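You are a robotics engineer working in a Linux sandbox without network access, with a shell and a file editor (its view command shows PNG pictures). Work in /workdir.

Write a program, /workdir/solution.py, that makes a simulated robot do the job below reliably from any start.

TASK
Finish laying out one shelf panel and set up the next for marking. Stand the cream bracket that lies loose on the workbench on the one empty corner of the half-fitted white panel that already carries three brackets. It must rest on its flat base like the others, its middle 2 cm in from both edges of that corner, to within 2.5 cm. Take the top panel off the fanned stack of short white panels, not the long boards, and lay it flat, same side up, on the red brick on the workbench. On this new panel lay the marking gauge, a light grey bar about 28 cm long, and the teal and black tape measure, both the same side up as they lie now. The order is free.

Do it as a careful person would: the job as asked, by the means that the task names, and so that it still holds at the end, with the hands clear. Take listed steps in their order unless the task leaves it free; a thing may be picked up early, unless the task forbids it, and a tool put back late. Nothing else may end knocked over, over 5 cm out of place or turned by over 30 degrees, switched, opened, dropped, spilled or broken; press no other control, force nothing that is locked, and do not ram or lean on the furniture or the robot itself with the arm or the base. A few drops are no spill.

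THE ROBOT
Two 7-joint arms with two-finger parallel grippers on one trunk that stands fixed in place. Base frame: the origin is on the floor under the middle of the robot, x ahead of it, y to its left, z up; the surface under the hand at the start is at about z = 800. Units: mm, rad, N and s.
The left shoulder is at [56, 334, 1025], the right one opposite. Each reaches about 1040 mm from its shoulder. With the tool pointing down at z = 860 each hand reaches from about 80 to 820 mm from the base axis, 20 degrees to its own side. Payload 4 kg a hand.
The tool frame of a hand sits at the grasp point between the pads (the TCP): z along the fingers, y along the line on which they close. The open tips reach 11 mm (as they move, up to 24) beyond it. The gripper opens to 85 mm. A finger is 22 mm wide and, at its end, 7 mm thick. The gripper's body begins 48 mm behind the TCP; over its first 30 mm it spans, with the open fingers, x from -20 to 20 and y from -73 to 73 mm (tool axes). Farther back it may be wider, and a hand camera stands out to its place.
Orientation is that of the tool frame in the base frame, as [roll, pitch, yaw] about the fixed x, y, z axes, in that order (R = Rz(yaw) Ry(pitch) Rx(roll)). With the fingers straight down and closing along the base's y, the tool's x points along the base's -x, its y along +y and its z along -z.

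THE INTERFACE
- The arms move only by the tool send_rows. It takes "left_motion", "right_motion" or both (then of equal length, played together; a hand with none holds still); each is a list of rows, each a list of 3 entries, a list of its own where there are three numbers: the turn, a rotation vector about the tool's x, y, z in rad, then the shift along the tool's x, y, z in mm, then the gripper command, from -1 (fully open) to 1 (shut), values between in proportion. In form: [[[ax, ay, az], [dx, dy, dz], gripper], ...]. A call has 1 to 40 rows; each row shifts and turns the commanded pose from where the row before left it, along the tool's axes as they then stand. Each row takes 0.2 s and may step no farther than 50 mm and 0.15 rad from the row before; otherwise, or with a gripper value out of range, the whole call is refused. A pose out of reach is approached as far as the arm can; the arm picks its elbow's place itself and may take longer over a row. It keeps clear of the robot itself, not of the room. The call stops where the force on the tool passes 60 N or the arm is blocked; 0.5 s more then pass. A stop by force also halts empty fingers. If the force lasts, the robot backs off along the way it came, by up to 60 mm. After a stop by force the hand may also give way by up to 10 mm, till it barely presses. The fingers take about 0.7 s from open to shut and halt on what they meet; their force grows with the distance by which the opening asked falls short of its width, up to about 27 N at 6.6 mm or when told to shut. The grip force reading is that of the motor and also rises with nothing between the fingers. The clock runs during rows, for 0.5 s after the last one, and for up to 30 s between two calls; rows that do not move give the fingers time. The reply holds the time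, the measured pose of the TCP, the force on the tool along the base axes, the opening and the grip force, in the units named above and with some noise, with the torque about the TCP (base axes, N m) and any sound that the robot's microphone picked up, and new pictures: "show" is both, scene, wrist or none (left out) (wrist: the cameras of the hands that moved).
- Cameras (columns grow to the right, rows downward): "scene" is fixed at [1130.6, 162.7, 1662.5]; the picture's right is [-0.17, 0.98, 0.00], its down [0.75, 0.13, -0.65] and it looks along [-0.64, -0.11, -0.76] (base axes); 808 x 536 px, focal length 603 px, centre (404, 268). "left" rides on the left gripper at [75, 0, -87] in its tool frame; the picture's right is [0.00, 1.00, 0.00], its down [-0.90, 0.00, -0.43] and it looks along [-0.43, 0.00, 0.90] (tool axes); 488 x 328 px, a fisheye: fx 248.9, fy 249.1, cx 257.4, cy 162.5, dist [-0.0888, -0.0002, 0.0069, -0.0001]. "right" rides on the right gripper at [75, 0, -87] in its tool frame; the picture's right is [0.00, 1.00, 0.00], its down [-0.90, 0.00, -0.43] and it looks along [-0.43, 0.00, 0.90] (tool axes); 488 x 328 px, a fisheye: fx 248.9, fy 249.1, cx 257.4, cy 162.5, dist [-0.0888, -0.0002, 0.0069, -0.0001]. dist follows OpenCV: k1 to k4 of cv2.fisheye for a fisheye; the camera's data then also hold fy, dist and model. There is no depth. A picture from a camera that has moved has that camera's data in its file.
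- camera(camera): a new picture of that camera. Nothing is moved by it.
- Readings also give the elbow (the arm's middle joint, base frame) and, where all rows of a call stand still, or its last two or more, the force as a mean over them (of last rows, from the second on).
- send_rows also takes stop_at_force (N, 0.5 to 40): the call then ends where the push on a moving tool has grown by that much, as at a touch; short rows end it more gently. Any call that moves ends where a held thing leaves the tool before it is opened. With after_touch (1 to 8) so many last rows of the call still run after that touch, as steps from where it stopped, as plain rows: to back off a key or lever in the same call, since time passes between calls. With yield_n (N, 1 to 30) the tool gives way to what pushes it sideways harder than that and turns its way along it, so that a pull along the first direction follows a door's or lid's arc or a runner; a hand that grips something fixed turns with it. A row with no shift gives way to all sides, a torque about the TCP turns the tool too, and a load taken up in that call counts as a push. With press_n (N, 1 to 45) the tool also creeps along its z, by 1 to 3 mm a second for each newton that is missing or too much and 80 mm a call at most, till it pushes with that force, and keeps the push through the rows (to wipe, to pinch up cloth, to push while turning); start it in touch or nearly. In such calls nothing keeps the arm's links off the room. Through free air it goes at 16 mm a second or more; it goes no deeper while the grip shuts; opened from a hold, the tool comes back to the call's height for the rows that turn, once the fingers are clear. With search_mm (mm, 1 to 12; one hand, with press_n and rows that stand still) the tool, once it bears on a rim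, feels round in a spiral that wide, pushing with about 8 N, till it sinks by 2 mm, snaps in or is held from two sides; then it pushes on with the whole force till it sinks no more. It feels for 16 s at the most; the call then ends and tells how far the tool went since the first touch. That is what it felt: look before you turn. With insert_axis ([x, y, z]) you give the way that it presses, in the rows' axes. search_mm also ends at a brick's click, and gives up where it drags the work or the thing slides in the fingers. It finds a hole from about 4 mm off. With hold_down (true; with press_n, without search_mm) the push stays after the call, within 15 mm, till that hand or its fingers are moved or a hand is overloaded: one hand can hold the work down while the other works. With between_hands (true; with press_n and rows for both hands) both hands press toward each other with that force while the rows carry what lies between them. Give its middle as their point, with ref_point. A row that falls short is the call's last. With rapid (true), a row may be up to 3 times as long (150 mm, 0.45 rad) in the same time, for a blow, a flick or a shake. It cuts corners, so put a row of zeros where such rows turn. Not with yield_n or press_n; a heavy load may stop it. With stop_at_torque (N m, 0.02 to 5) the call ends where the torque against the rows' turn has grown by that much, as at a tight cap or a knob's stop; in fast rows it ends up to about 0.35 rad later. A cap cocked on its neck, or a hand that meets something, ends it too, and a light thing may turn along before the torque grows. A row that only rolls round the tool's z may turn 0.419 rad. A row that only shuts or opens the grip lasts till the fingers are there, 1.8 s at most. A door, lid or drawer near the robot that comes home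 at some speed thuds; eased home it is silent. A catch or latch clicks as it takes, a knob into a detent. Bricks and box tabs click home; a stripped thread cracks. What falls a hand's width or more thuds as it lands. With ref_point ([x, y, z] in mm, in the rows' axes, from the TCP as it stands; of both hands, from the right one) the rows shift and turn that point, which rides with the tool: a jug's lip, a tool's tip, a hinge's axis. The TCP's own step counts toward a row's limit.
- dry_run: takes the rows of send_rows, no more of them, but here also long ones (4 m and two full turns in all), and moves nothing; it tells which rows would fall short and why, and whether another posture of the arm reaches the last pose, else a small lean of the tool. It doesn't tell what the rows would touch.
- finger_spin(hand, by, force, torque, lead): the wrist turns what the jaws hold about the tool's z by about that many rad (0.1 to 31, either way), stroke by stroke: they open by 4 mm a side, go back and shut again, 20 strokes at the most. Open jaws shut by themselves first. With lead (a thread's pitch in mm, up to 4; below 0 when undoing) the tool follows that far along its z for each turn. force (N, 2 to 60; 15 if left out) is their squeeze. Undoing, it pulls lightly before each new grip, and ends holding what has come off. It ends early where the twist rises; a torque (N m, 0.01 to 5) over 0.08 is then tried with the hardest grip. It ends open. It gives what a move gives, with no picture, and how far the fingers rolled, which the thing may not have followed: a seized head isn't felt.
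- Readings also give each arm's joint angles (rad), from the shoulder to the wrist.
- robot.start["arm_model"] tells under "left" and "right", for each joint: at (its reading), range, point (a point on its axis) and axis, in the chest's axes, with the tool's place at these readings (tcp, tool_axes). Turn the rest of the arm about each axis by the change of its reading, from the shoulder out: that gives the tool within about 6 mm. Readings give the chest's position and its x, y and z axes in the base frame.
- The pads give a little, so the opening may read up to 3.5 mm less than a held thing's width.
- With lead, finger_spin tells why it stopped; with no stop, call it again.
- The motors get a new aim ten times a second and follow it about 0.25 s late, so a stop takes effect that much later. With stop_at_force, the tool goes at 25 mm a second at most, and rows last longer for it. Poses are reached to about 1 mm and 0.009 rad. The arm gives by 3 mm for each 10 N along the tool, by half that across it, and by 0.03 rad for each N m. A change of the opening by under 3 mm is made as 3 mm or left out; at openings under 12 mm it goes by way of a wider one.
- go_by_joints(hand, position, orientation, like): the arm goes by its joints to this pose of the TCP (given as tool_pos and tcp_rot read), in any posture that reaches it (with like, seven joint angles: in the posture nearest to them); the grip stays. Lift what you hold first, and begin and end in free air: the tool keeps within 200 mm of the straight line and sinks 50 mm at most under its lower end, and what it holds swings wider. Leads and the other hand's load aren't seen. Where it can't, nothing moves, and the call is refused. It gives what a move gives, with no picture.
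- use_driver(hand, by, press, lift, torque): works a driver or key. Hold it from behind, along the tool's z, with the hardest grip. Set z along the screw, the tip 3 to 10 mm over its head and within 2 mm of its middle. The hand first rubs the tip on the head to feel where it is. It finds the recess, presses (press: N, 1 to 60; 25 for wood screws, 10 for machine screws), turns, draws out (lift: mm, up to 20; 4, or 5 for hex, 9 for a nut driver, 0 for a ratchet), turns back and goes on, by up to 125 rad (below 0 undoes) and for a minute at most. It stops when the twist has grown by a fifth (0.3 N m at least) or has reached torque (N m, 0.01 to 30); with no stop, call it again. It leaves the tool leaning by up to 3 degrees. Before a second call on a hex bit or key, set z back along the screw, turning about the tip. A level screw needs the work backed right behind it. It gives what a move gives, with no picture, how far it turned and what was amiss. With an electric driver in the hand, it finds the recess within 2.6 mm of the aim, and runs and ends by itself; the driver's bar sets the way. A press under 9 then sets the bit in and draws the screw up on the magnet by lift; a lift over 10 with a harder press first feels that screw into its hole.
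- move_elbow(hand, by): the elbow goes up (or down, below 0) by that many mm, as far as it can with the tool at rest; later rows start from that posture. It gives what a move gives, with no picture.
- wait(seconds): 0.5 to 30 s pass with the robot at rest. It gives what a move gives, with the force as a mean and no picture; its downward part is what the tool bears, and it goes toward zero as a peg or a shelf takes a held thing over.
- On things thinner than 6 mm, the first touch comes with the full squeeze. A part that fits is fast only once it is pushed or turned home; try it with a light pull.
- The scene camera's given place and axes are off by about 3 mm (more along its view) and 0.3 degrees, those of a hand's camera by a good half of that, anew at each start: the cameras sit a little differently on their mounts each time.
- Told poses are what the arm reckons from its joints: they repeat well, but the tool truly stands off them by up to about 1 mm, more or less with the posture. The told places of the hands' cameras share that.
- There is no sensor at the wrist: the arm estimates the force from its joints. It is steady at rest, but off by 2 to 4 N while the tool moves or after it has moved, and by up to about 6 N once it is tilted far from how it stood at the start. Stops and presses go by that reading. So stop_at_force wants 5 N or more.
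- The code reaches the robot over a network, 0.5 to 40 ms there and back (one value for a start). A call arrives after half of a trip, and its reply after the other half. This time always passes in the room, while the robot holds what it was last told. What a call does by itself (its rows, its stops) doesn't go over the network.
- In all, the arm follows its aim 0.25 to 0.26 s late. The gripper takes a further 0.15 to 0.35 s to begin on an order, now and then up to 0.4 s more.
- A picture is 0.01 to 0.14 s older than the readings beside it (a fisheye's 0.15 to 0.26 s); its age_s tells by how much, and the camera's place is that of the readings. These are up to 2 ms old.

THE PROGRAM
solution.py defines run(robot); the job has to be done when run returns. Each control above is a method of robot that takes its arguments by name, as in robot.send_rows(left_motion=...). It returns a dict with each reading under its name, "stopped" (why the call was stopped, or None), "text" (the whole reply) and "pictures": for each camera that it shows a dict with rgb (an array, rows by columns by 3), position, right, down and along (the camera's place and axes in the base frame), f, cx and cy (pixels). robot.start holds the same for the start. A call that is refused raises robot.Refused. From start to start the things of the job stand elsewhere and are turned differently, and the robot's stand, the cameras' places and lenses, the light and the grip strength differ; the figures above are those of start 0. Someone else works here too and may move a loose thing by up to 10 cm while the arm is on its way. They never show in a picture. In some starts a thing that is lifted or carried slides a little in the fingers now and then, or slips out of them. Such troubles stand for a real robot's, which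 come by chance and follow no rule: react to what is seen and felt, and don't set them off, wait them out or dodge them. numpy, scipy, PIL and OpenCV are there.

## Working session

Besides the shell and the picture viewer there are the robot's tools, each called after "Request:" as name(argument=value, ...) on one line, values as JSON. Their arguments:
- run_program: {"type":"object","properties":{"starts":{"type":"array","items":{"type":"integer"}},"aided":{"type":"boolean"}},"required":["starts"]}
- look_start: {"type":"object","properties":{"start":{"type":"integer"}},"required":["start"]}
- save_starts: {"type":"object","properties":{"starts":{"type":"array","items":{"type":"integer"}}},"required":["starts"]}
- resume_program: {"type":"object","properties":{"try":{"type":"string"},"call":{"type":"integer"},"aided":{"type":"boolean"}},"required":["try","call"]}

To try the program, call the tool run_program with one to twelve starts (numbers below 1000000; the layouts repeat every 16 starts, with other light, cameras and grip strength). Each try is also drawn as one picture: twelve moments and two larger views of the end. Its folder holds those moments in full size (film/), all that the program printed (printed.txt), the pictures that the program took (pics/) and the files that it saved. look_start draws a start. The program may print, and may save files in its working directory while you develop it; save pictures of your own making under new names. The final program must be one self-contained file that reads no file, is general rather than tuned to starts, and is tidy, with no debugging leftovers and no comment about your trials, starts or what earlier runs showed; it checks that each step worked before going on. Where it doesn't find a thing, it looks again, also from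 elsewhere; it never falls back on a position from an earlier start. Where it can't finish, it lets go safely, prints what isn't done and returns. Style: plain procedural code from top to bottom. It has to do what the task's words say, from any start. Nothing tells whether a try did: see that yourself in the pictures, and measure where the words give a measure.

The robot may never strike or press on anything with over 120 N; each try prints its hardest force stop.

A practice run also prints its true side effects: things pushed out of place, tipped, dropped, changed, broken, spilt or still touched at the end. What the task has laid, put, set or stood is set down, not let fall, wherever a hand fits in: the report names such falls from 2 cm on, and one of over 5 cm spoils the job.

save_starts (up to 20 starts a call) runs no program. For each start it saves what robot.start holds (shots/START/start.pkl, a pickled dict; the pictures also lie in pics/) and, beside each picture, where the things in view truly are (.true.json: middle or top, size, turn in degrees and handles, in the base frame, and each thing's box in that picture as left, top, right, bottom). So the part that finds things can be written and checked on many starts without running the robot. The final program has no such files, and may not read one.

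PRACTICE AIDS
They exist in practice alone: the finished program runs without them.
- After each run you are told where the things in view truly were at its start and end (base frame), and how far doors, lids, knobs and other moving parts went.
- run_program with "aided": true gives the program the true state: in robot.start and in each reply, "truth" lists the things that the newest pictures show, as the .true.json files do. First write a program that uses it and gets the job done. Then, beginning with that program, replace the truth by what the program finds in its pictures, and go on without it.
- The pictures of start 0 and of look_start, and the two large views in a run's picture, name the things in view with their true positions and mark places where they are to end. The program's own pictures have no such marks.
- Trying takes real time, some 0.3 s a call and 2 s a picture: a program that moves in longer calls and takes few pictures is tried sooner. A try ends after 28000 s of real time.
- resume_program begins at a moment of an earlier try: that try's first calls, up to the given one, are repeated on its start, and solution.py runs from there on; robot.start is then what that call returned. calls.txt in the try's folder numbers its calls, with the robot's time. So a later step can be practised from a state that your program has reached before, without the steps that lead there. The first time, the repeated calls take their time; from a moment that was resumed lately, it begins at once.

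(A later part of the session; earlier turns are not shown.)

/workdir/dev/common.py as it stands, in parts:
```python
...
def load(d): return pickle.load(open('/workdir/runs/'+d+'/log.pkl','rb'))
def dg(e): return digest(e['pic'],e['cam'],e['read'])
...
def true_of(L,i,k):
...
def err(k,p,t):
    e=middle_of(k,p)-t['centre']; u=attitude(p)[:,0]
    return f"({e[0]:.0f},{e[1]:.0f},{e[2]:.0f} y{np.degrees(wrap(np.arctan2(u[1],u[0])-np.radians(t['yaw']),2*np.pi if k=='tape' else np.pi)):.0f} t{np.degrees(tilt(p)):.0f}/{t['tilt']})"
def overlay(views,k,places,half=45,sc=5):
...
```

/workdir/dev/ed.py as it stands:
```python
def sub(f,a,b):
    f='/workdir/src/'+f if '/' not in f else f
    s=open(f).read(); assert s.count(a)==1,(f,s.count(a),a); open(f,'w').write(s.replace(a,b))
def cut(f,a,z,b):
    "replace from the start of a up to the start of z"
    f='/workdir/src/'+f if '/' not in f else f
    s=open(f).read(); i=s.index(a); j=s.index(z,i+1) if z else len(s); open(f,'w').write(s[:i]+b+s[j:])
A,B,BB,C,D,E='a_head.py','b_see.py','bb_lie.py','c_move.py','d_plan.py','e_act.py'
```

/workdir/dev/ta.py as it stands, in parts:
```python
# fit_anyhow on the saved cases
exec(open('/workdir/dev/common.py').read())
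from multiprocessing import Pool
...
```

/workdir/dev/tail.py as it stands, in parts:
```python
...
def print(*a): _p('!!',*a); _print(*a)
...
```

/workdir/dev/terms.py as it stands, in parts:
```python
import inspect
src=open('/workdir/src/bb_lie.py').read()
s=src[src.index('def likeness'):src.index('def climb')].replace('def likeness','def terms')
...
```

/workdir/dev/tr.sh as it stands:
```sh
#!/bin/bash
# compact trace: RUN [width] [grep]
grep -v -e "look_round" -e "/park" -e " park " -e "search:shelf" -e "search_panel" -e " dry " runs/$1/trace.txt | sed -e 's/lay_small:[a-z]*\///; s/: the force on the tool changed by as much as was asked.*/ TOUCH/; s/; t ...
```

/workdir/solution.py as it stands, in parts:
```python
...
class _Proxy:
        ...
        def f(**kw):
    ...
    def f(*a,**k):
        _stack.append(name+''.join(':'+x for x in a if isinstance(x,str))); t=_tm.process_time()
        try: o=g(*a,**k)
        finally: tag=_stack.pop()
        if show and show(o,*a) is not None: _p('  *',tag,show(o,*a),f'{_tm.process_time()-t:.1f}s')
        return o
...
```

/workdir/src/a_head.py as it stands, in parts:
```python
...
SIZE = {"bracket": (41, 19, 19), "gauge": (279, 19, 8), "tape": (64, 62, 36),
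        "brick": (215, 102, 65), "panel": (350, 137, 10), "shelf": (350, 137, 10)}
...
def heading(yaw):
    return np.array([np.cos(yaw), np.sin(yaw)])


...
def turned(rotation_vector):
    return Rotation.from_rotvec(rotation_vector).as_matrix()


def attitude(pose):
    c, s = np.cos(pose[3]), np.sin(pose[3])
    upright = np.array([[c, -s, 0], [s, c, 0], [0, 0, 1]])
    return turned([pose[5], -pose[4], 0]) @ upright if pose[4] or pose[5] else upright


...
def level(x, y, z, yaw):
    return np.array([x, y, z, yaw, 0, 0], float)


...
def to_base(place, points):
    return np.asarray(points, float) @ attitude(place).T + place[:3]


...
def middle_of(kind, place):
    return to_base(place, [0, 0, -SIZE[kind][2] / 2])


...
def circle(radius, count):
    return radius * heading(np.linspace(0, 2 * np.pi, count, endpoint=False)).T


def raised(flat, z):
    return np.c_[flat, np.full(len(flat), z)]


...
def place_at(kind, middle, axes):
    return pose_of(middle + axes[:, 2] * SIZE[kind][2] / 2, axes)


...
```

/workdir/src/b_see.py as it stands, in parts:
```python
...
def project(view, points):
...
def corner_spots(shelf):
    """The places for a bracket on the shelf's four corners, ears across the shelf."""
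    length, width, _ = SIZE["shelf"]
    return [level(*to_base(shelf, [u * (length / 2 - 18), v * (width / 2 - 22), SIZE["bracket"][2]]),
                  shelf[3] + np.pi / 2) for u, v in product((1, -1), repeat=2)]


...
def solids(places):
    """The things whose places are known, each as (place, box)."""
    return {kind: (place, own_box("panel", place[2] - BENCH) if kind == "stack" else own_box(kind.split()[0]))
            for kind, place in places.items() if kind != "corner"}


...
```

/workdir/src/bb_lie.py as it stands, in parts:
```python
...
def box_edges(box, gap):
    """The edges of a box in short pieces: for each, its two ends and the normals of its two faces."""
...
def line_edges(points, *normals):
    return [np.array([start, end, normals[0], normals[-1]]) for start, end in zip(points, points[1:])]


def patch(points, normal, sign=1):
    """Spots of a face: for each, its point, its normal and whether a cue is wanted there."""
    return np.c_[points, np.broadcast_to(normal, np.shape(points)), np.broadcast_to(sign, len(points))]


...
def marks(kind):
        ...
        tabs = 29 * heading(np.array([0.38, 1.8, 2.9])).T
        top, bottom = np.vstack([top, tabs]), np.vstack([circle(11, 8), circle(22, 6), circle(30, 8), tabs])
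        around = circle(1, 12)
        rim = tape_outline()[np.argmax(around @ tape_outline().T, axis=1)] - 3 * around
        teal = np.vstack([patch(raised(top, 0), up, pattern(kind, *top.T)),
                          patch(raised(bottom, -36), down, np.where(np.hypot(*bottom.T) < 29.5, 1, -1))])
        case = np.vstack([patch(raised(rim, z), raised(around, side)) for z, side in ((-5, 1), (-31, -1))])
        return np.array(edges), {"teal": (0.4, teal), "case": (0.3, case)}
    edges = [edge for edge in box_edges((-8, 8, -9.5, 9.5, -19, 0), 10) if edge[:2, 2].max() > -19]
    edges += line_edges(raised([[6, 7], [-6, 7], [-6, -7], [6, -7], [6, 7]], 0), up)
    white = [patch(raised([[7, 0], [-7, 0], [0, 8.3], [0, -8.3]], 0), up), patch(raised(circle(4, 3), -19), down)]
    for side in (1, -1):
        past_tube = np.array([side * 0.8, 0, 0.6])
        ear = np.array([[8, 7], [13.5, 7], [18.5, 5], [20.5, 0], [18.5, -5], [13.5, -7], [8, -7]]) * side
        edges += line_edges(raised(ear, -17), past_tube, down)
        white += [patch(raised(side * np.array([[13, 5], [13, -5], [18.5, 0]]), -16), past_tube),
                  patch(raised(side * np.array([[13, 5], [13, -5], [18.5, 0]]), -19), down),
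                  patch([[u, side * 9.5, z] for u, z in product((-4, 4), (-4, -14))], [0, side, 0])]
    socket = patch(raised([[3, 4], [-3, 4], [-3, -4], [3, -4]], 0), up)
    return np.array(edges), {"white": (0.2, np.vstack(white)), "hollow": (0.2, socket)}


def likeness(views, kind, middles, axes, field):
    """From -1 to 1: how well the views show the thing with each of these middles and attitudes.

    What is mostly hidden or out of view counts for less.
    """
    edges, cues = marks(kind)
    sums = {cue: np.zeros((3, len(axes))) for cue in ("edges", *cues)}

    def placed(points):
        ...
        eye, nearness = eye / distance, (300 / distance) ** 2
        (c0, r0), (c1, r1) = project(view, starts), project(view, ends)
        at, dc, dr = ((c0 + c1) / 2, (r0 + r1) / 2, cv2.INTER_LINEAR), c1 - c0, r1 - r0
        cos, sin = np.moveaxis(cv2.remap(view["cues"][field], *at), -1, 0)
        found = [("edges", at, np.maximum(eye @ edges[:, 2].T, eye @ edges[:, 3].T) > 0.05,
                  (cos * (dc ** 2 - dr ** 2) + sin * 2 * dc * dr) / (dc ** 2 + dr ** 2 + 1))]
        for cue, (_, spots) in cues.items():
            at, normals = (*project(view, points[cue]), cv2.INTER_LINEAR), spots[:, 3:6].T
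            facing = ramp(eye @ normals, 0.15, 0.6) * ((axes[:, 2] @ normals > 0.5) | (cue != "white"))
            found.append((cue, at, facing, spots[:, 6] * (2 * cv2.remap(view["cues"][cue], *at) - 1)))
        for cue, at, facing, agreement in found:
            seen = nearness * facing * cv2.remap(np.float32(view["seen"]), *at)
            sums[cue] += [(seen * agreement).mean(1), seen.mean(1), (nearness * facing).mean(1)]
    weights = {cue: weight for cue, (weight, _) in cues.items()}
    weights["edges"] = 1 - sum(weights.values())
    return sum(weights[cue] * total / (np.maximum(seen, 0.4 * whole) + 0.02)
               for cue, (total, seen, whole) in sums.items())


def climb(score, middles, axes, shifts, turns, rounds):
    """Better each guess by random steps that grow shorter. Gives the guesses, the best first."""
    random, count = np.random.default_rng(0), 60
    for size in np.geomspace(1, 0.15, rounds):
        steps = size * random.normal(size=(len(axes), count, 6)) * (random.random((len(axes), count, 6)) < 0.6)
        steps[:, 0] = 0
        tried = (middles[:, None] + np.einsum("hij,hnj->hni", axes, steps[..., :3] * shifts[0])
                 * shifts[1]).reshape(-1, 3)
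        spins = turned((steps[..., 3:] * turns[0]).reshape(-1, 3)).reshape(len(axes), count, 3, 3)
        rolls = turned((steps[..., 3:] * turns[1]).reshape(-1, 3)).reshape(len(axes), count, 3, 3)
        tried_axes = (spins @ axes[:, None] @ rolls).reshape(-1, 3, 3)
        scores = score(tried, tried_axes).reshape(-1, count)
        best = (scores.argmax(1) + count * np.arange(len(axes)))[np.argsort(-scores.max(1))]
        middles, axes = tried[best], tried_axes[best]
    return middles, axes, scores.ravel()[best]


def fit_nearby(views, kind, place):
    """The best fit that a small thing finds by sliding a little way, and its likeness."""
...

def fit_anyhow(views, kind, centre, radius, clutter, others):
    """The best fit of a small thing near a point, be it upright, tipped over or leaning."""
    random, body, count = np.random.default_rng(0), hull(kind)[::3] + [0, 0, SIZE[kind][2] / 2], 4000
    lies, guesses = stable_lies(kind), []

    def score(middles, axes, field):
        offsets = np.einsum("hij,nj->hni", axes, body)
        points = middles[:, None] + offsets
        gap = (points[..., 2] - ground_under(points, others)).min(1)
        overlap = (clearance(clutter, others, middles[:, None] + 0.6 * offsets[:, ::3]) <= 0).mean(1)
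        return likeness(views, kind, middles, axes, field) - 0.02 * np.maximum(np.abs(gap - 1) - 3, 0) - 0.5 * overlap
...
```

```bash
cd /workdir && dev/tr.sh 017_start14 230 | sed -n '/533.47/,/refine:panel/p' | head -24; grep -n "go_by_joints" runs/017_start14/trace.txt | cut -c1-220 | head; grep " dry " runs/017_start14/trace.txt | sed -n 1,8p | cut -c1-200
```

```text
  * choose ('right',16,[281.4,-217.31,834.16,-0.7,0.4,-0.34],5.63,[533.47,-119.05,820.62,-2.27,0.17,-0.14],95,[0,0],17.8) 0.0s
95 t177 T[296,-229,809] y-133 tl90 pick  r [225.6,-171.1,958.7] F[0.3,0.2,1.7] w50.4  
  * fit_nearby:bracket ([289.12,-225.67,809.5,-2.31,1.16,-1.06],0.6) 0.0s
98 t183.2 T[296,-229,809] y-133 tl90 pick  r [271.9,-210.3,864.8] F[-0.6,2,1.7] w49.9  
  * fit_nearby:bracket ([289.51,-225.1,809.5,-2.29,1.18,-1.04],0.7) 0.0s
101 t184.9 T[296,-229,809] y-133 tl90 pick  r [272.4,-209.6,865.2] F[0.3,1.3,0.5] w50.4  
102 t187.4 T[296,-229,809] y-133 tl90 pick/feel  r [286.4,-221.6,834.2] F[0.1,2.6,1.3] w49.9  
103 t188.8 T[295,-230,810] y-131 tl90 pick  r [286.4,-221.5,834.2] F[0.2,2.9,1.6] w15.6  
104 t190.1 T[295,-230,825] y-131 tl90 carry  r [285.6,-222.4,849.9] F[0.4,0.7,-0.2] w15.6  
105 t192 T[295,-230,903] y-131 tl88 carry  r [286.4,-222,929.9] F[1.2,0.7,0.2] w15.6  
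106 t196.9 T[532,-117,831] y-130 tl10 carry  r [550.9,-133.4,849.3] F[1,-2.1,-1] w15.6  
107 t200.8 T[533,-117,811] y-130 tl9 carry/feel  r [552.1,-133.3,829] F[0.5,-0.9,0.7] w15.6 stopped in row 17 (right) TOUCH
108 t202.1 T[533,-119,809] y-130 tl0 release  r [551.3,-134.2,829.3] F[0.7,-0.7,0.1] w50.8  
109 t204.4 T[533,-119,809] y-130 tl0 release  r [580,-158.1,865.4] F[0.2,-1.5,-3] w50.8  
112 t207.4 T[664,-207,820] y-90 tl0 release  r [584.2,-214.1,951] F[1.3,-1.5,-3.4] w50.8  right hand out of reach,approached as far as the arm can: row 6 (row 6: joint 6 at its end (1 is at the shoulder); short by 6 mm and 0 rad)
115 t209.3 T[533,-119,809] y-130 tl0 let_go  l [457.1,430.5,1060.3] F[0,0.5,-0.6] w22.1  right hand out of reach,approached as far as the arm can: row 2 (row 2: joint 6 at its end (1 is at the shoulder); short by 14 mm and 0.017 r
116 t210.6 T[664,-207,820] y-90 tl0 find_again:bracket  r [579,-222.3,975.3] F[0.8,-1.4,-1.8] w85.1  right hand out of reach,approached as far as the arm can: row 1 (row 1: joint 6 at its end (1 is at the shoulder); short by 12 mm
!! the right hand did not get where it was sent (out of reach)
117 t211.3  let_go  l [457.1,430.5,1060.3] F[0.5,0.6,-0.4] w22.1  right hand out of reach,approached as far as the arm can: row 1 (row 1: joint 6 at its end (1 is at the shoulder); short by 4 mm and 0 rad)
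  * plan_panel [([434.91,-43.59,875,-1.15,0,0],1.47,[0,0]),([438.03,-58.26,875,-1.36,0,0],1.74,[0,0])] 1.3s
!! the right hand did not get where it was sent (out of reach)
119 t214  let_go  l [457.1,430.5,1060.3] F[0.5,-0.4,-0.2] w22.1  right hand out of reach,approached as far as the arm can: row 1 (row 1: joint 6 at its end (1 is at the shoulder); short by 6 mm and 0 rad)
!! the left hand did not get where it was sent (out of reach)
121 t215.4  let_go  l [457.1,430.5,1060.3] F[0.6,-0.6,0.6] w22.1  right hand out of reach,approached as far as the arm can: row 1 (row 1: joint 6 at its end (1 is at the shoulder); short by 8 mm and 0 rad)
38 dry every row is in reach
66 dry every row is in reach
94 dry every row is in reach
135 dry every row is in reach
151 dry every row is in reach
183 dry every row is in reach
211 dry every row is in reach
233 dry every row is in reach
```

```bash
cd /workdir && cat > dev/hist.py <<'EOF'
# true history of a thing: RUN kind
exec(open('/workdir/dev/common.py').read())
L=load(sys.argv[1]); last=None
for i,e in enumerate(L):
    for k in sys.argv[2:]:
        if not e['truth']: continue
        t=true_of(L,i,k); s=(k,t['centre'],t['yaw'],t['tilt'])
        last=last or {}
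        if k not in last or np.linalg.norm(np.subtract(last[k][1],s[1]))>3 or abs(last[k][3]-s[3])>5: print(e['n'],e['tag'][-40:],*s); last[k]=s
EOF
python3 dev/hist.py 017_start12 gauge bracket tape; echo; python3 dev/hist.py 017_start14 gauge bracket
```

```text
0  gauge [710.0, -70.0, 804.0] 0.0 0
0  bracket [448.0, -95.0, 809.0] -144.0 0
0  tape [617.0, 3.0, 818.0] 90.0 0
57 l:bracket/put:bracket/find_again:bracket bracket [441.0, -46.0, 809.0] 36.0 90
90 l:bracket/put:bracket/find_again:bracket bracket [361.0, -80.0, 809.0] 33.0 90
117 l:bracket/put:bracket/find_again:bracket bracket [353.0, -75.0, 809.0] 40.0 90
169 y_small:gauge/put:gauge/find_again:gauge gauge [687.0, -62.0, 806.0] 0.0 164
197 y_small:gauge/put:gauge/find_again:gauge gauge [536.0, 59.0, 809.0] -64.0 90
237 lay_small:gauge/put:gauge/release gauge [694.0, 79.0, 804.0] -18.0 0
272 lay_small:gauge/put:gauge/release gauge [418.0, 59.0, 879.0] -55.0 0
293 lay_small:tape/put:tape/find_again:tape gauge [342.0, 18.0, 879.0] -98.0 0
293 lay_small:tape/put:tape/find_again:tape tape [466.0, 22.0, 893.0] 100.0 0
321 lay_small:tape/put:tape/find_again:tape tape [416.0, 28.0, 893.0] 100.0 0
350 lay_small:tape/put:tape/release tape [375.0, 23.0, 897.0] 94.0 11
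458 l:bracket/put:bracket/find_again:bracket gauge [275.0, -36.0, 806.0] -46.0 175
458 l:bracket/put:bracket/find_again:bracket bracket [360.0, -43.0, 809.0] 33.0 90
458 l:bracket/put:bracket/find_again:bracket tape [375.0, 23.0, 893.0] 84.0 0
491 l:bracket/put:bracket/find_again:bracket gauge [279.0, -31.0, 804.0] -43.0 180

0  gauge [735.0, -177.0, 804.0] 102.0 0
0  bracket [281.0, -276.0, 809.0] -47.0 0
55 l:bracket/put:bracket/find_again:bracket bracket [279.0, -217.0, 809.0] -28.0 0
84 l:bracket/put:bracket/find_again:bracket bracket [296.0, -229.0, 809.0] -133.0 90
111 lay_small:bracket/put:bracket/release bracket [533.0, -119.0, 809.0] -130.0 0
157 lay_small:gauge/put:gauge/pick_up:gauge gauge [812.0, -183.0, 804.0] 100.0 0
200 y_small:gauge/put:gauge/find_again:gauge gauge [557.0, -83.0, 810.0] 107.0 2
221 y_small:gauge/put:gauge/find_again:gauge gauge [557.0, -34.0, 807.0] 107.0 1
251 lay_small:tape/put:tape/find_again:tape gauge [524.0, -41.0, 804.0] 97.0 0
251 lay_small:tape/put:tape/find_again:tape bracket [497.0, -127.0, 809.0] -81.0 0
```

```bash
cd /workdir && cat > /tmp/t.py <<'EOF'
exec(open('/workdir/dev/common.py').read())
L=load('017_start12')
idx=[i for i,e in enumerate(L) if 'find_again:bracket' in e['tag']]
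print([(i,L[i]['n']) for i in idx])
V1=[dg(L[i]) for i in idx[4:8]]; V2=[dg(L[i]) for i in idx[8:12]]
a=overlay(V1,'bracket',[np.array([430.97,-40.03,808.44,-2.13,0.9,-1.41])],half=36,sc=5)
b=overlay(V2,'bracket',[np.array([366.44,-76.21,809.5,2.27,-1.2,-1.01])],half=36,sc=5)
def raw(V,p):
    return np.hstack([cv2.resize(cv2.getRectSubPix(v['rgb'][...,::-1].copy(),(72,72),tuple(map(float,project(v,np.array(p))))),None,fx=5,fy=5,interpolation=cv2.INTER_CUBIC) for v in V])
cv2.imwrite('/tmp/v.png',np.vstack([a,raw(V2,[361,-80,809]),b]))
EOF
python3 /tmp/t.py
```

```text
[(23, 57), (24, 60), (25, 63), (26, 66), (27, 69), (28, 72), (29, 75), (30, 78), (31, 90), (32, 93), (33, 96), (34, 99), (37, 117), (38, 120), (39, 123), (40, 126), (132, 458), (133, 461), (134, 464), (135, 467), (136, 470), (137, 473), (138, 476), (139, 479), (140, 491), (141, 494), (142, 497), (143, 500), (144, 503), (145, 506), (146, 509), (147, 512), (149, 522), (150, 525), (151, 528), (152, 531)]
```

View /tmp/v.png

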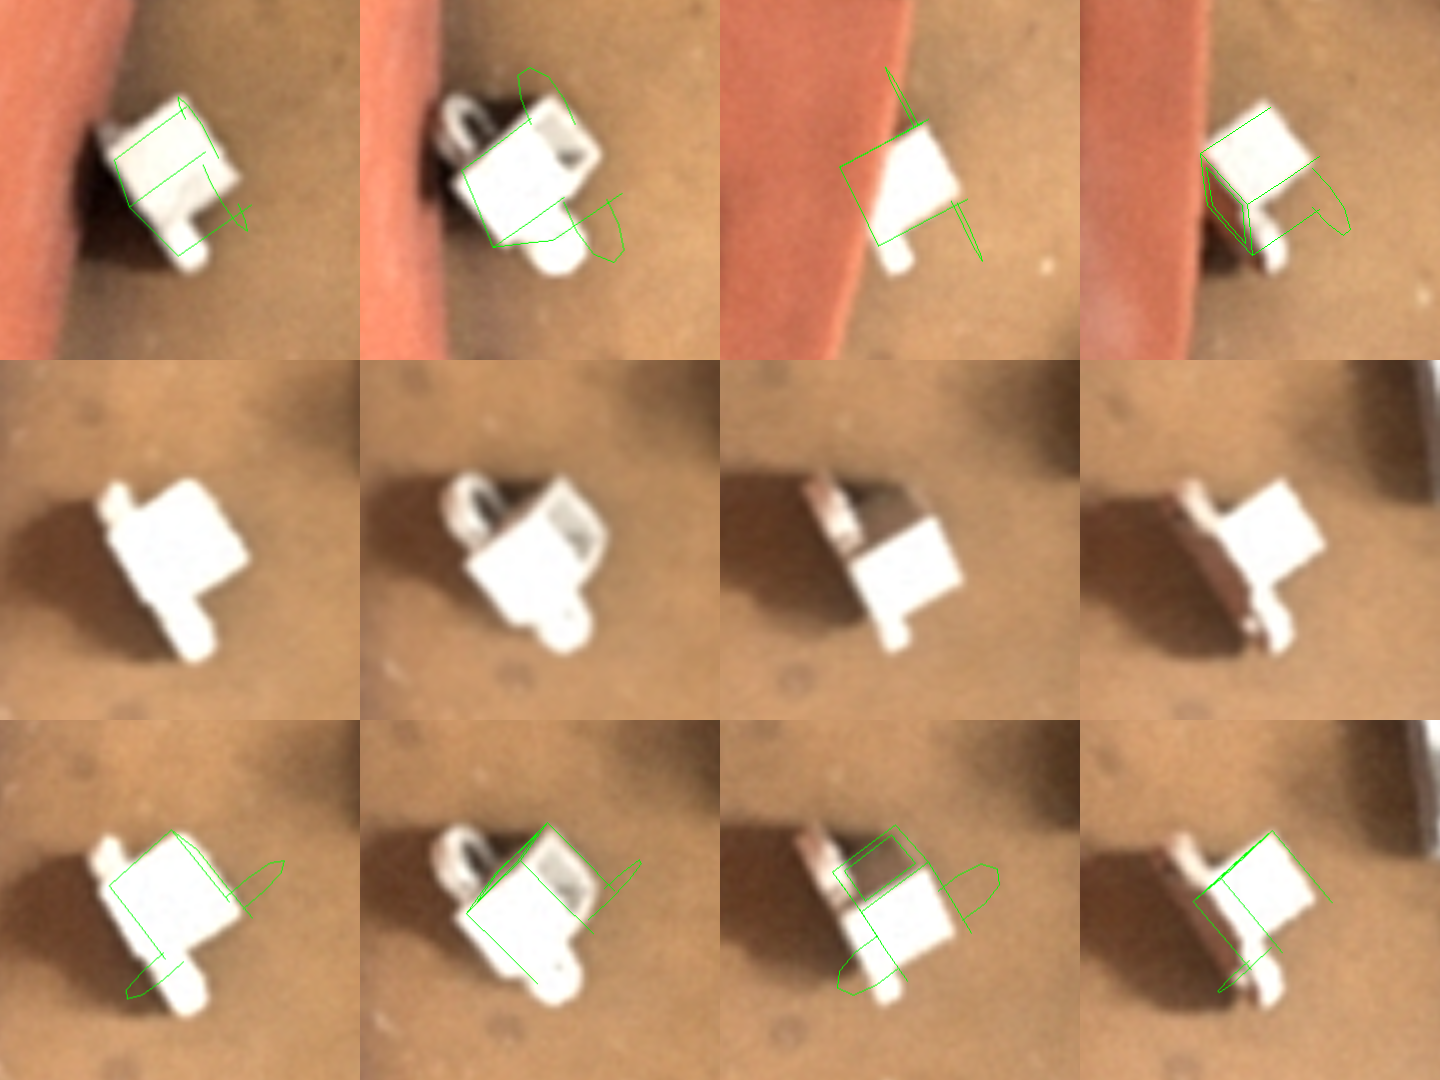

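```bash
cd /workdir && cat dev/cases.py dev/ta.py; ls dev/cases | tr '\n' ' '; ls -la runs/017_start12/log.pkl
```

```text
# collect the find_again cases of runs into dev/cases/*.pkl
exec(open('/workdir/dev/common.py').read())
import os,re,ast
os.makedirs('/workdir/dev/cases',exist_ok=True)
for d in sys.argv[1:]:
    L=load(d); i=0; n=0
    T=open('/workdir/runs/'+d+'/trace.txt').read().split('\n')
    fits=[ast.literal_eval(re.search(r'\(\[.*\)',l).group()) for l in T if l.startswith('  * fit_anyhow')]
    while i<len(L):
        m=re.search(r'find_again:(\w+)$',L[i]['tag'])
        if not m: i+=1; continue
        k=m.group(1); j=i
        while j<len(L) and j<i+4 and L[j]['tag']==L[i]['tag']: j+=1
        t=true_of(L,j-1,k); f=fits[n] if n<len(fits) else None
        pickle.dump(dict(kind=k,entries=L[i:j],truth=t,known=known(L,j-1),fit=f),open(f'/workdir/dev/cases/{d}_{n:02d}.pkl','wb'))
        if n<int(os.environ.get('N',99)): print(d,n,L[i]['n'],k,t['centre'],t['yaw'],t['tilt'],f and (err(k,np.array(f[0]),t),f[1]))
        n+=1; i=j
# fit_anyhow on the saved cases
exec(open('/workdir/dev/common.py').read())
from multiprocessing import Pool
FREE=np.full((152,200,40),500,np.float32)
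def one(f):
    c=pickle.load(open(f,'rb')); t=c['truth']; k=c['kind']
    v=[dg(e) for e in c['entries']]
    P=dict(c['known'])
    for i,s in enumerate(corner_spots(P['shelf'])[:3]): P[f'bracket {i}']=s
    cen=np.mean([e['read'][e['cam']+'_tool_pos'] for e in c['entries']],0)+[45,0,0]
    cen=np.array(c.get('last',cen))
    d=np.hypot(*(cen[:2]-t['centre'][:2]))
    t0=time.time(); p,s=fit_anyhow(v,k,cen,130,FREE,list(solids(P).values()))
    e=middle_of(k,p)-t['centre']; te=abs(np.degrees(tilt(p))-t['tilt'])
    if k=='gauge': te=min(te,abs(180-np.degrees(tilt(p))-t['tilt']))
    bad=np.linalg.norm(e)>5 or te>8
    O=list(solids(P).values()); tp=level(*t['centre'][:2],999,np.radians(t['yaw'])); h=SIZE[k][0]/2+8; w=max(SIZE[k][1]/2+8,h*(k=='tape'))
    q,s2=fit_anyhow(v,k,cen,130,FREE,O+[(tp,(-h,h,-w,w,-300,0))]) if not bad else (p,s)
    return bad,f"{f.split('/')[-1][4:-4]} {k[0]} d{d:.0f} {s:.2f} {err(k,p,t)} false {s2:.2f} {err(k,q,t)}",s,k
if __name__=='__main__':
    fs=sorted(sum((glob.glob('/workdir/dev/cases/'+a+'.pkl') for a in sys.argv[1:] or ['*']),[]))
    t0=time.time()
    R=Pool(2).map(one,fs,1)
    for b,l,s,k in R:
        if b or sys.argv[1:]: print('BAD' if b else '   ',l)
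    for k in SMALL:
        g=[s for b,l,s,kk in R if kk==k and not b]
        if g: print(k,len(g),'good, scores',np.round(np.percentile(g,[0,10,50,100]),2))
    print(f'{time.time()-t0:.0f}s')
015_start12_00.pkl 015_start12_01.pkl 015_start12_02.pkl 015_start12_03.pkl 015_start12_10.pkl 015_start12_11.pkl 015_start12_41.pkl 015_start13_00.pkl 015_start13_01.pkl 015_start13_02.pkl 015_start13_03.pkl 015_start13_04.pkl 015_start13_05.pkl 015_start13_07.pkl 015_start13_09.pkl 015_start14_00.pkl 015_start14_01.pkl 015_start14_08.pkl 015_start14_10.pkl 015_start14_13.pkl 015_start14_14.pkl 015_start14_15.pkl 015_start14_16.pkl 015_start14_17.pkl 015_start14_18.pkl 015_start14_19.pkl 015_start14_22.pkl 015_start14_23.pkl 015_start14_32.pkl 015_start14_36.pkl 015_start14_37.pkl 015_start14_40.pkl -rw-r--r-- 1 agent agent 112474302 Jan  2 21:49 runs/017_start12/log.pkl
```

```bash
cd /workdir && python3 dev/cases.py 017_start12 017_start14 | cut -c1-120
```

```text
017_start12 0 57 bracket [441.0, -46.0, 809.0] 36.0 90 ('(-4,1,0 y83 t90/90)', 0.57)
017_start12 1 69 bracket [441.0, -46.0, 809.0] 36.0 90 ('(-5,-2,0 y-6 t96/90)', 0.52)
017_start12 2 90 bracket [361.0, -80.0, 809.0] 33.0 90 ('(-2,-2,0 y-83 t90/90)', 0.58)
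017_start12 3 117 bracket [353.0, -75.0, 809.0] 40.0 90 ('(-1,-2,1 y-89 t90/90)', 0.57)
017_start12 4 169 gauge [687.0, -62.0, 806.0] 0.0 164 ('(-1,2,-2 y0 t0/164)', 0.88)
017_start12 5 197 gauge [536.0, 59.0, 809.0] -64.0 90 ('(2,1,1 y0 t90/90)', 0.84)
017_start12 6 209 gauge [536.0, 59.0, 809.0] -64.0 90 ('(3,2,1 y0 t90/90)', 0.82)
017_start12 7 245 gauge [694.0, 79.0, 804.0] -18.0 0 ('(3,2,0 y-0 t0/0)', 0.83)
017_start12 8 293 tape [466.0, 22.0, 893.0] 100.0 0 ('(2,1,0 y-3 t0/0)', 0.51)
017_start12 9 321 tape [416.0, 28.0, 893.0] 100.0 0 ('(2,1,0 y-3 t0/0)', 0.51)
017_start12 10 363 gauge [342.0, 19.0, 879.0] -98.0 0 ('(84,71,0 y43 t0/0)', 0.57)
017_start12 11 458 bracket [360.0, -43.0, 809.0] 33.0 90 ('(2,-83,2 y-78 t92/90)', 0.65)
017_start12 12 470 bracket [360.0, -43.0, 809.0] 33.0 90 ('(-11,-72,0 y-78 t96/90)', 0.65)
017_start12 13 491 bracket [360.0, -43.0, 809.0] 33.0 90 ('(61,20,80 y-57 t69/90)', 0.59)
017_start12 14 503 bracket [360.0, -43.0, 809.0] 33.0 90 ('(73,9,85 y-43 t99/90)', 0.55)
017_start12 15 522 bracket [360.0, -43.0, 809.0] 33.0 90 ('(73,9,83 y-43 t100/90)', 0.55)
017_start14 0 55 bracket [279.0, -217.0, 809.0] -28.0 0 ('(-2,-0,0 y-0 t0/0)', 0.73)
017_start14 1 84 bracket [296.0, -229.0, 809.0] -133.0 90 ('(-4,3,0 y3 t90/90)', 0.64)
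017_start14 2 161 gauge [812.0, -183.0, 804.0] 100.0 0 ('(-1,1,0 y0 t0/0)', 0.7)
017_start14 3 173 gauge [812.0, -183.0, 804.0] 100.0 0 ('(-1,-2,0 y-0 t0/0)', 0.7)
017_start14 4 200 gauge [557.0, -83.0, 810.0] 107.0 2 ('(-2,2,1 y-0 t2/2)', 0.75)
017_start14 5 221 gauge [557.0, -34.0, 807.0] 107.0 1 ('(-1,0,-3 y-0 t0/1)', 0.87)
017_start14 6 251 tape [575.0, -61.0, 819.0] -62.0 3 ('(-3,2,1 y-1 t10/3)', 0.72)
017_start14 7 276 tape [590.0, -62.0, 818.0] -61.0 0 ('(-1,1,0 y-1 t0/0)', 0.63)
017_start14 8 303 tape [475.0, -37.0, 893.0] -92.0 0 ('(-1,-1,0 y5 t0/0)', 0.66)
```

```bash
cd /workdir && rm dev/cases/017_start12_1[0-5].pkl && cat > dev/tc.py <<'EOF'
# fit_anyhow on the saved cases of one kind
exec(open('/workdir/dev/common.py').read())
from multiprocessing import Pool
FREE=np.full((152,200,40),500,np.float32)
def one(f):
    c=pickle.load(open(f,'rb')); t=c['truth']; k=c['kind']
    if k!=sys.argv[1]: return None
    v=[dg(e) for e in c['entries']]
    P=dict(c['known'])
    for i,s in enumerate(corner_spots(P['shelf'])[:3]): P[f'bracket {i}']=s
    cen=np.mean([e['read'][e['cam']+'_tool_pos'] for e in c['entries']],0)+[45,0,0]
    O=list(solids(P).values())
    p,s=fit_anyhow(v,k,cen,140,FREE,O)
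    s2=0;q=p
    if len(sys.argv)>2:
        tp=level(*t['centre'][:2],999,np.radians(t['yaw'])); h=SIZE[k][0]/2+8; w=max(SIZE[k][1]/2+8,h*(k!='gauge'))
        q,s2=fit_anyhow(v,k,cen,140,FREE,O+[(tp,(-h,h,-w,w,-300,0))])
    return f"{f.split('/')[-1][:-4]} {s:.2f} {err(k,p,t)} z{np.round(attitude(p)[:2,2],1)}"+(f" false {s2:.2f} {err(k,q,t)}" if s2 else '')
if __name__=='__main__':
    print('\n'.join(l for l in Pool(2).map(one,sorted(glob.glob('/workdir/dev/cases/*.pkl')),1) if l))
EOF
export OMP_NUM_THREADS=1; python3 dev/tc.py bracket; cat > /tmp/e.py <<'EOF'
exec(open('/workdir/dev/ed.py').read())
cut(BB,'''    for side in (1, -1):
        past_tube''','''    socket = patch''','''    for side in (1, -1):
        past_tube = np.array([side * 0.8, 0, 0.6])
        ear = np.array([[8, 7], [13.5, 7], [18.5, 5], [20.5, 0], [18.5, -5], [13.5, -7], [8, -7]]) * side
        edges += line_edges(raised(ear, -15.5), past_tube) + line_edges(raised(ear, -19), down)
        white += [patch(raised(side * np.array([[13, 5], [13, -5], [18.5, 0]]), -16), past_tube),
                  patch(raised(side * np.array([[13, 5], [13, -5], [18.5, 0]]), -19), down),
                  patch([[u, side * 9.5, z] for u, z in product((-4, 4), (-4, -14))], [0, side, 0]),
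                  patch([[u, side * 6, -17] for u in (-17, -12, 12, 17)], [0, side, 0])]
''')
EOF
python3 /tmp/e.py; echo; python3 dev/tc.py bracket
```

```text
015_start12_00 0.66 (-2,-1,0 y1 t0/0) z[0. 0.]
015_start12_01 0.67 (-2,-0,0 y2 t0/0) z[0. 0.]
015_start13_00 0.61 (-1,0,1 y-2 t90/90) z[-0.4  0.9]
015_start13_01 0.67 (-0,-1,1 y-1 t0/0) z[-0.  0.]
015_start14_00 0.71 (-2,0,1 y-2 t0/0) z[0. 0.]
015_start14_01 0.66 (-2,1,0 y1 t0/0) z[0. 0.]
017_start12_00 0.57 (-4,1,1 y83 t90/90) z[0.9 0.5]
017_start12_01 0.59 (68,-76,6 y-42 t86/90) z[-0.  1.]
017_start12_02 0.58 (-2,-2,1 y-83 t90/90) z[0.8 0.6]
017_start12_03 0.59 (143,-53,1 y-55 t90/90) z[0.3 1. ]
017_start14_00 0.74 (-2,-0,1 y-0 t0/0) z[0. 0.]
017_start14_01 0.64 (-4,3,1 y3 t90/90) z[-0.8  0.6]

015_start12_00 0.66 (-2,-1,0 y0 t0/0) z[0. 0.]
015_start12_01 0.68 (-2,-0,1 y1 t0/0) z[-0.  0.]
015_start13_00 0.50 (98,69,20 y-55 t74/90) z[0.1 1. ]
015_start13_01 0.66 (-0,-1,0 y-1 t0/0) z[0. 0.]
015_start14_00 0.72 (-2,0,0 y-1 t0/0) z[0. 0.]
015_start14_01 0.67 (-2,1,1 y-0 t0/0) z[0. 0.]
017_start12_00 0.50 (12,-82,5 y-35 t70/90) z[-0.2  0.9]
017_start12_01 0.60 (41,-76,8 y-26 t86/90) z[-0.  1.]
017_start12_02 0.58 (150,-45,1 y-41 t90/90) z[0.1 1. ]
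017_start12_03 0.60 (143,-52,1 y-50 t90/90) z[0.2 1. ]
017_start14_00 0.74 (-2,-0,0 y-0 t0/0) z[0. 0.]
017_start14_01 0.65 (-4,2,1 y-0 t90/90) z[-0.7  0.7]
```

```bash
cd /workdir && cat > /tmp/t.py <<'EOF'
src=open('/workdir/dev/common.py').read()
exec(src)
s=open('/workdir/src/bb_lie.py').read(); i=s.index('def likeness'); j=s.index('def climb')
exec(s[i:j].replace('def likeness','def parts').replace("    return sum(weights[cue] * total / (np.maximum(seen, 0.4 * whole) + 0.02)\n               for cue, (total, seen, whole) in sums.items())","    return {cue:np.round(total / (np.maximum(seen, 0.4 * whole) + 0.02),2) for cue, (total, seen, whole) in sums.items()}"))
rows=[]
for n in ('017_start12_00','017_start12_02','017_start12_03','015_start13_00','017_start14_01'):
    c=pickle.load(open(f'/workdir/dev/cases/{n}.pkl','rb')); t=c['truth']; v=[dg(e) for e in c['entries']]
    best=None
    for sg in (1,-1):
        ax=turned([0,0,np.radians(t['yaw'])])@turned([sg*np.pi/2,0,0])
        p,s=fit_nearby(v,'bracket',place_at('bracket',np.array(t['centre'])+[-2,0,0.5],ax))
        print(n,sg,round(s,2),err('bracket',p,t),parts(v,'bracket',middle_of('bracket',p)[None],attitude(p)[None],'sharp'))
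        if best is None or s>best[1]: best=p,s
    rows.append(overlay(v,'bracket',[best[0]],half=30,sc=5))
cv2.imwrite('/tmp/v.png',np.vstack(rows[:4]))
EOF
python3 /tmp/t.py
```

```text
017_start12_00 1 0.17 (-1,-0,0 y-7 t90/90) {'edges': array([0.37]), 'white': array([0.7]), 'hollow': array([-0.96])}
017_start12_00 -1 0.34 (-2,3,0 y12 t90/90) {'edges': array([0.19]), 'white': array([0.25]), 'hollow': array([0.88])}
017_start12_02 1 0.3 (-1,0,0 y1 t90/90) {'edges': array([0.38]), 'white': array([0.82]), 'hollow': array([-0.46])}
017_start12_02 -1 0.28 (-2,3,0 y17 t90/90) {'edges': array([0.11]), 'white': array([0.39]), 'hollow': array([0.73])}
017_start12_03 1 0.35 (-2,1,0 y-3 t90/90) {'edges': array([0.43]), 'white': array([0.74]), 'hollow': array([-0.26])}
017_start12_03 -1 0.3 (-2,4,0 y14 t90/90) {'edges': array([0.11]), 'white': array([0.3]), 'hollow': array([0.89])}
015_start13_00 1 0.09 (5,-6,0 y33 t90/90) {'edges': array([0.05]), 'white': array([0.55]), 'hollow': array([-0.17])}
015_start13_00 -1 0.58 (-1,0,0 y-3 t90/90) {'edges': array([0.42]), 'white': array([0.97]), 'hollow': array([0.66])}
017_start14_01 1 0.59 (-4,2,0 y0 t90/90) {'edges': array([0.44]), 'white': array([0.86]), 'hollow': array([0.79])}
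017_start14_01 -1 0.2 (6,-2,0 y19 t90/90) {'edges': array([-0.01]), 'white': array([0.14]), 'hollow': array([0.95])}
```

View /tmp/v.png

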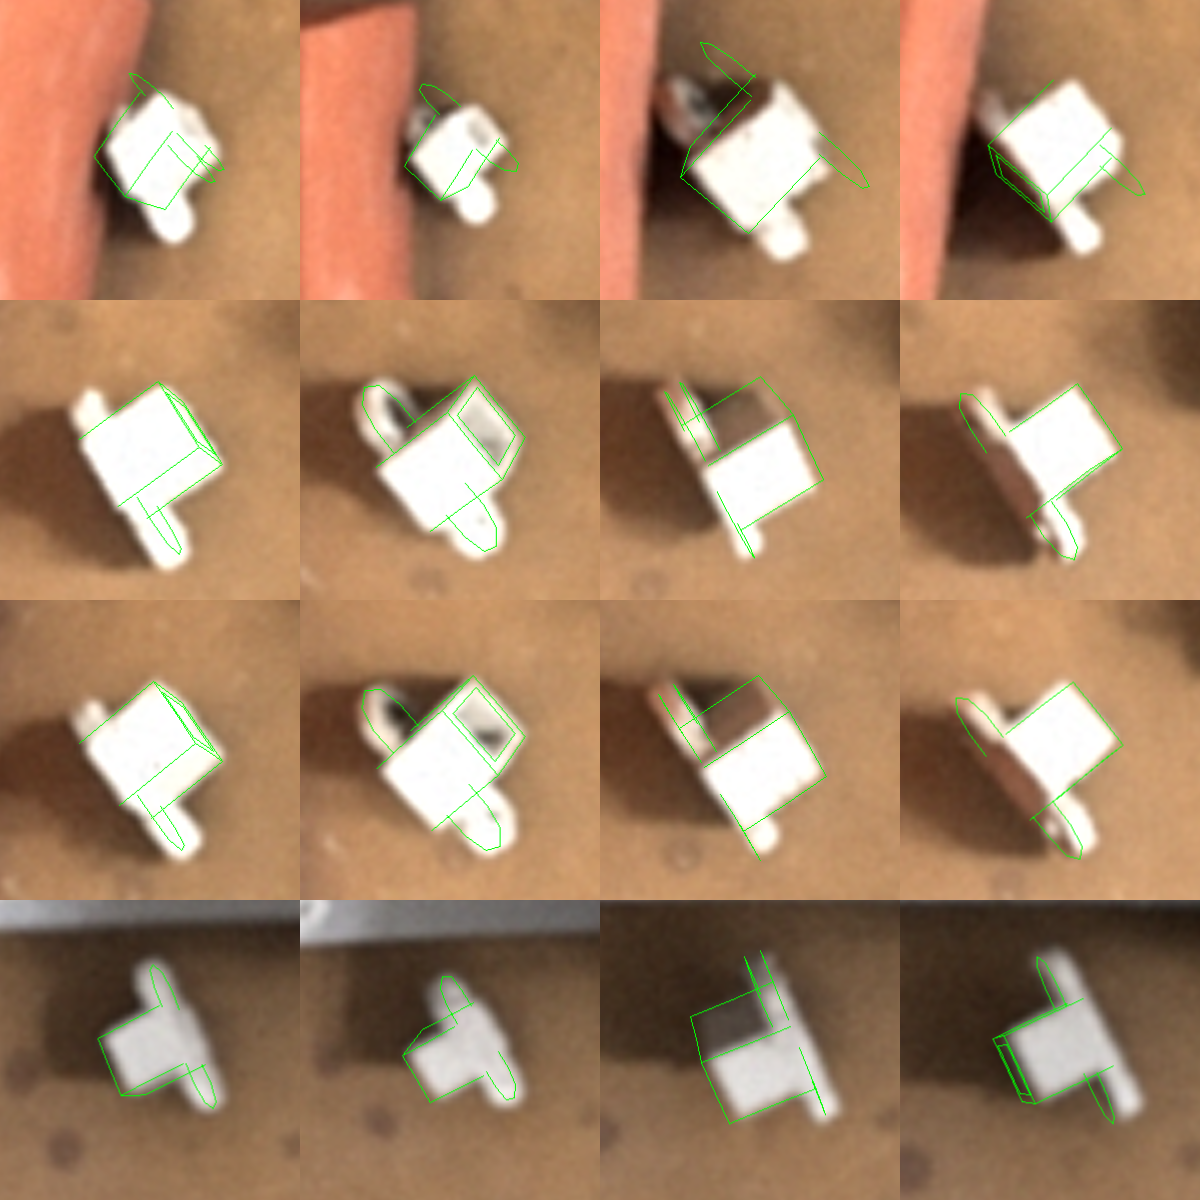

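```bash
cd /workdir && cat > /tmp/e.py <<'EOF'
exec(open('/workdir/dev/ed.py').read())
cut(BB,'''    edges = [edge for edge in box_edges((-8, 8''','''    socket = patch''','''    edges = [edge for edge in box_edges((-8, 8, -9.5, 9.5, -19, 0), 10) if edge[:2, 2].max() > -19 or edge[2:, 1].any()]
    edges += line_edges(raised([[6, 7], [-6, 7], [-6, -7], [6, -7], [6, 7]], 0), up)
    white = [patch(raised([[7, 0], [-7, 0], [0, 8.3], [0, -8.3]], 0), up), patch(raised(circle(4, 3), -19), down)]
    for side in (1, -1):
        past_tube = np.array([side * 0.8, 0, 0.6])
        ear = np.array([[8, 7], [13.5, 7], [18.5, 5], [20.5, 0], [18.5, -5], [13.5, -7], [8, -7]]) * side
        edges += line_edges(raised(ear, -16), past_tube) + line_edges(raised(ear, -19), down)
        for end in (1, -1):
            rim = np.array([[8, 7], [19, 6]]) * [end, side]
            edges += line_edges(raised(rim, -15.5), [0, side, 0]) + line_edges(raised(rim, -19), [0, side, 0])
        white += [patch(raised(side * np.array([[13, 5], [13, -5], [18.5, 0]]), -16), past_tube),
                  patch(raised(side * np.array([[13, 5], [13, -5], [18.5, 0]]), -19), down),
                  patch([[u, side * 9.5, z] for u, z in product((-4, 4), (-4, -14))], [0, side, 0]),
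                  patch([[u, side * 6, -17] for u in (-17, -12, 12, 17)], [0, side, 0])]
''')
sub(BB,'| (cue != "white"))','| (kind == "tape"))')
sub(BB,'''    weights = {cue: weight for cue, (weight, _) in cues.items()}
    weights["edges"] = 1 - sum(weights.values())
    return sum(weights[cue] * total / (np.maximum(seen, 0.4 * whole) + 0.02)
               for cue, (total, seen, whole) in sums.items())
''','''    means = {cue: total / (np.maximum(seen, 0.4 * whole) + 0.02) for cue, (total, seen, whole) in sums.items()}
    return means["edges"] + sum(weight * (means[cue] - means["edges"]) * (sums[cue][2] > 0)
                                for cue, (weight, _) in cues.items())
''')
EOF
python3 /tmp/e.py; export OMP_NUM_THREADS=1; python3 dev/tc.py bracket f
cat > /tmp/e.py <<'EOF'
exec(open('/workdir/dev/ed.py').read())
sub(BB,'''def fit_anyhow(views, kind, centre, radius, clutter, others):
    """The best fit of a small thing near a point, be it upright, tipped over or leaning."""
''','''def without_outlines(view, others):
    """The view, less the edges that belong to the long sides of known things."""
    cues = dict(view["cues"])
    for place, box in others:
        if box[1] - box[0] > 200 and box[3] - box[2] > 50:
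            pieces = to_base(place, np.array(box_edges(box, 30))[:, :2])
            along = np.zeros(view["seen"].shape + (2,), np.float32)
            for start, end in np.clip(np.stack(project(view, pieces), -1), -3000, 3000):
                twice = 2 * np.arctan2(*(end - start)[::-1])
                cv2.line(along, np.int32(start).tolist(), np.int32(end).tolist(), heading(twice).tolist(), 11)
            for field in ("sharp", "blurred"):
                cues[field] = cues[field] - along * np.maximum((along * cues[field]).sum(-1, keepdims=True), 0)
    return dict(view, cues=cues)


def fit_anyhow(views, kind, centre, radius, clutter, others):
    """The best fit of a small thing near a point, be it upright, tipped over or leaning."""
    views = [without_outlines(view, others) for view in views]
''')
EOF
python3 /tmp/e.py; echo; python3 dev/tc.py bracket f
```

```text
015_start12_00 0.67 (-2,-1,1 y0 t0/0) z[-0.  0.] false 0.46 (-73,-85,6 y-45 t111/0)
015_start12_01 0.68 (-2,0,1 y-1 t0/0) z[-0.  0.] false 0.52 (113,1,1 y-15 t90/0)
015_start13_00 0.62 (-1,-2,1 y1 t90/90) z[-0.5  0.9] false 0.49 (146,69,11 y-31 t90/90)
015_start13_01 0.68 (0,-1,1 y-1 t0/0) z[-0.  0.] false 0.57 (-125,-31,11 y-85 t90/0)
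015_start14_00 0.73 (-2,0,1 y-1 t0/0) z[0. 0.] false 0.54 (55,-4,11 y-55 t90/0)
015_start14_01 0.68 (-2,1,0 y0 t0/0) z[0. 0.] false 0.49 (96,64,8 y69 t94/0)
017_start12_00 0.50 (-2,0,1 y-3 t90/90) z[ 0.5 -0.8] false 0.46 (-15,-98,11 y-37 t90/90)
017_start12_01 0.55 (61,-92,11 y-36 t90/90) z[ 0. -1.] false 0.55 (70,-92,11 y-35 t90/90)
017_start12_02 0.54 (88,-59,11 y-32 t90/90) z[ 0. -1.] false 0.54 (60,-59,11 y-32 t90/90)
017_start12_03 0.59 (-1,1,1 y-3 t90/90) z[ 0.6 -0.8] false 0.53 (78,-65,11 y-39 t90/90)
017_start14_00 0.76 (-2,-0,0 y0 t0/0) z[0. 0.] false 0.52 (56,-19,11 y-59 t90/0)
017_start14_01 0.61 (-2,1,1 y1 t90/90) z[-0.7  0.7] false 0.56 (144,34,10 y-59 t120/90)

015_start12_00 0.67 (-2,-1,1 y1 t0/0) z[-0.  0.] false 0.40 (59,-133,8 y-40 t123/0)
015_start12_01 0.69 (-2,-0,0 y1 t0/0) z[0. 0.] false 0.52 (113,1,1 y-14 t90/0)
015_start13_00 0.62 (-1,-2,1 y1 t90/90) z[-0.5  0.9] false 0.47 (155,19,11 y-33 t90/90)
015_start13_01 0.66 (-0,-1,1 y-1 t0/0) z[-0.  0.] false 0.52 (45,27,-4 y-75 t134/0)
015_start14_00 0.73 (-2,0,0 y-1 t0/0) z[0. 0.] false 0.36 (109,-12,7 y49 t118/0)
015_start14_01 0.65 (-2,0,1 y1 t0/0) z[0. 0.] false 0.41 (77,-117,-2 y89 t124/0)
017_start12_00 0.49 (-2,1,1 y0 t90/90) z[ 0.6 -0.8] false 0.40 (122,-139,15 y-19 t122/90)
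017_start12_01 0.40 (3,-150,11 y-34 t90/90) z[ 0. -1.] false 0.39 (43,-133,5 y-45 t139/90)
017_start12_02 0.59 (-2,1,1 y-1 t90/90) z[ 0.5 -0.8] false 0.39 (64,-116,11 y-31 t90/90)
017_start12_03 0.59 (-1,1,1 y-3 t90/90) z[ 0.6 -0.8] false 0.37 (72,-120,11 y-44 t90/90)
017_start14_00 0.76 (-2,-0,0 y0 t0/0) z[0. 0.] false 0.36 (91,-11,11 y20 t90/0)
017_start14_01 0.61 (-2,1,1 y2 t90/90) z[-0.7  0.7] false 0.35 (96,0,11 y-39 t90/90)
```

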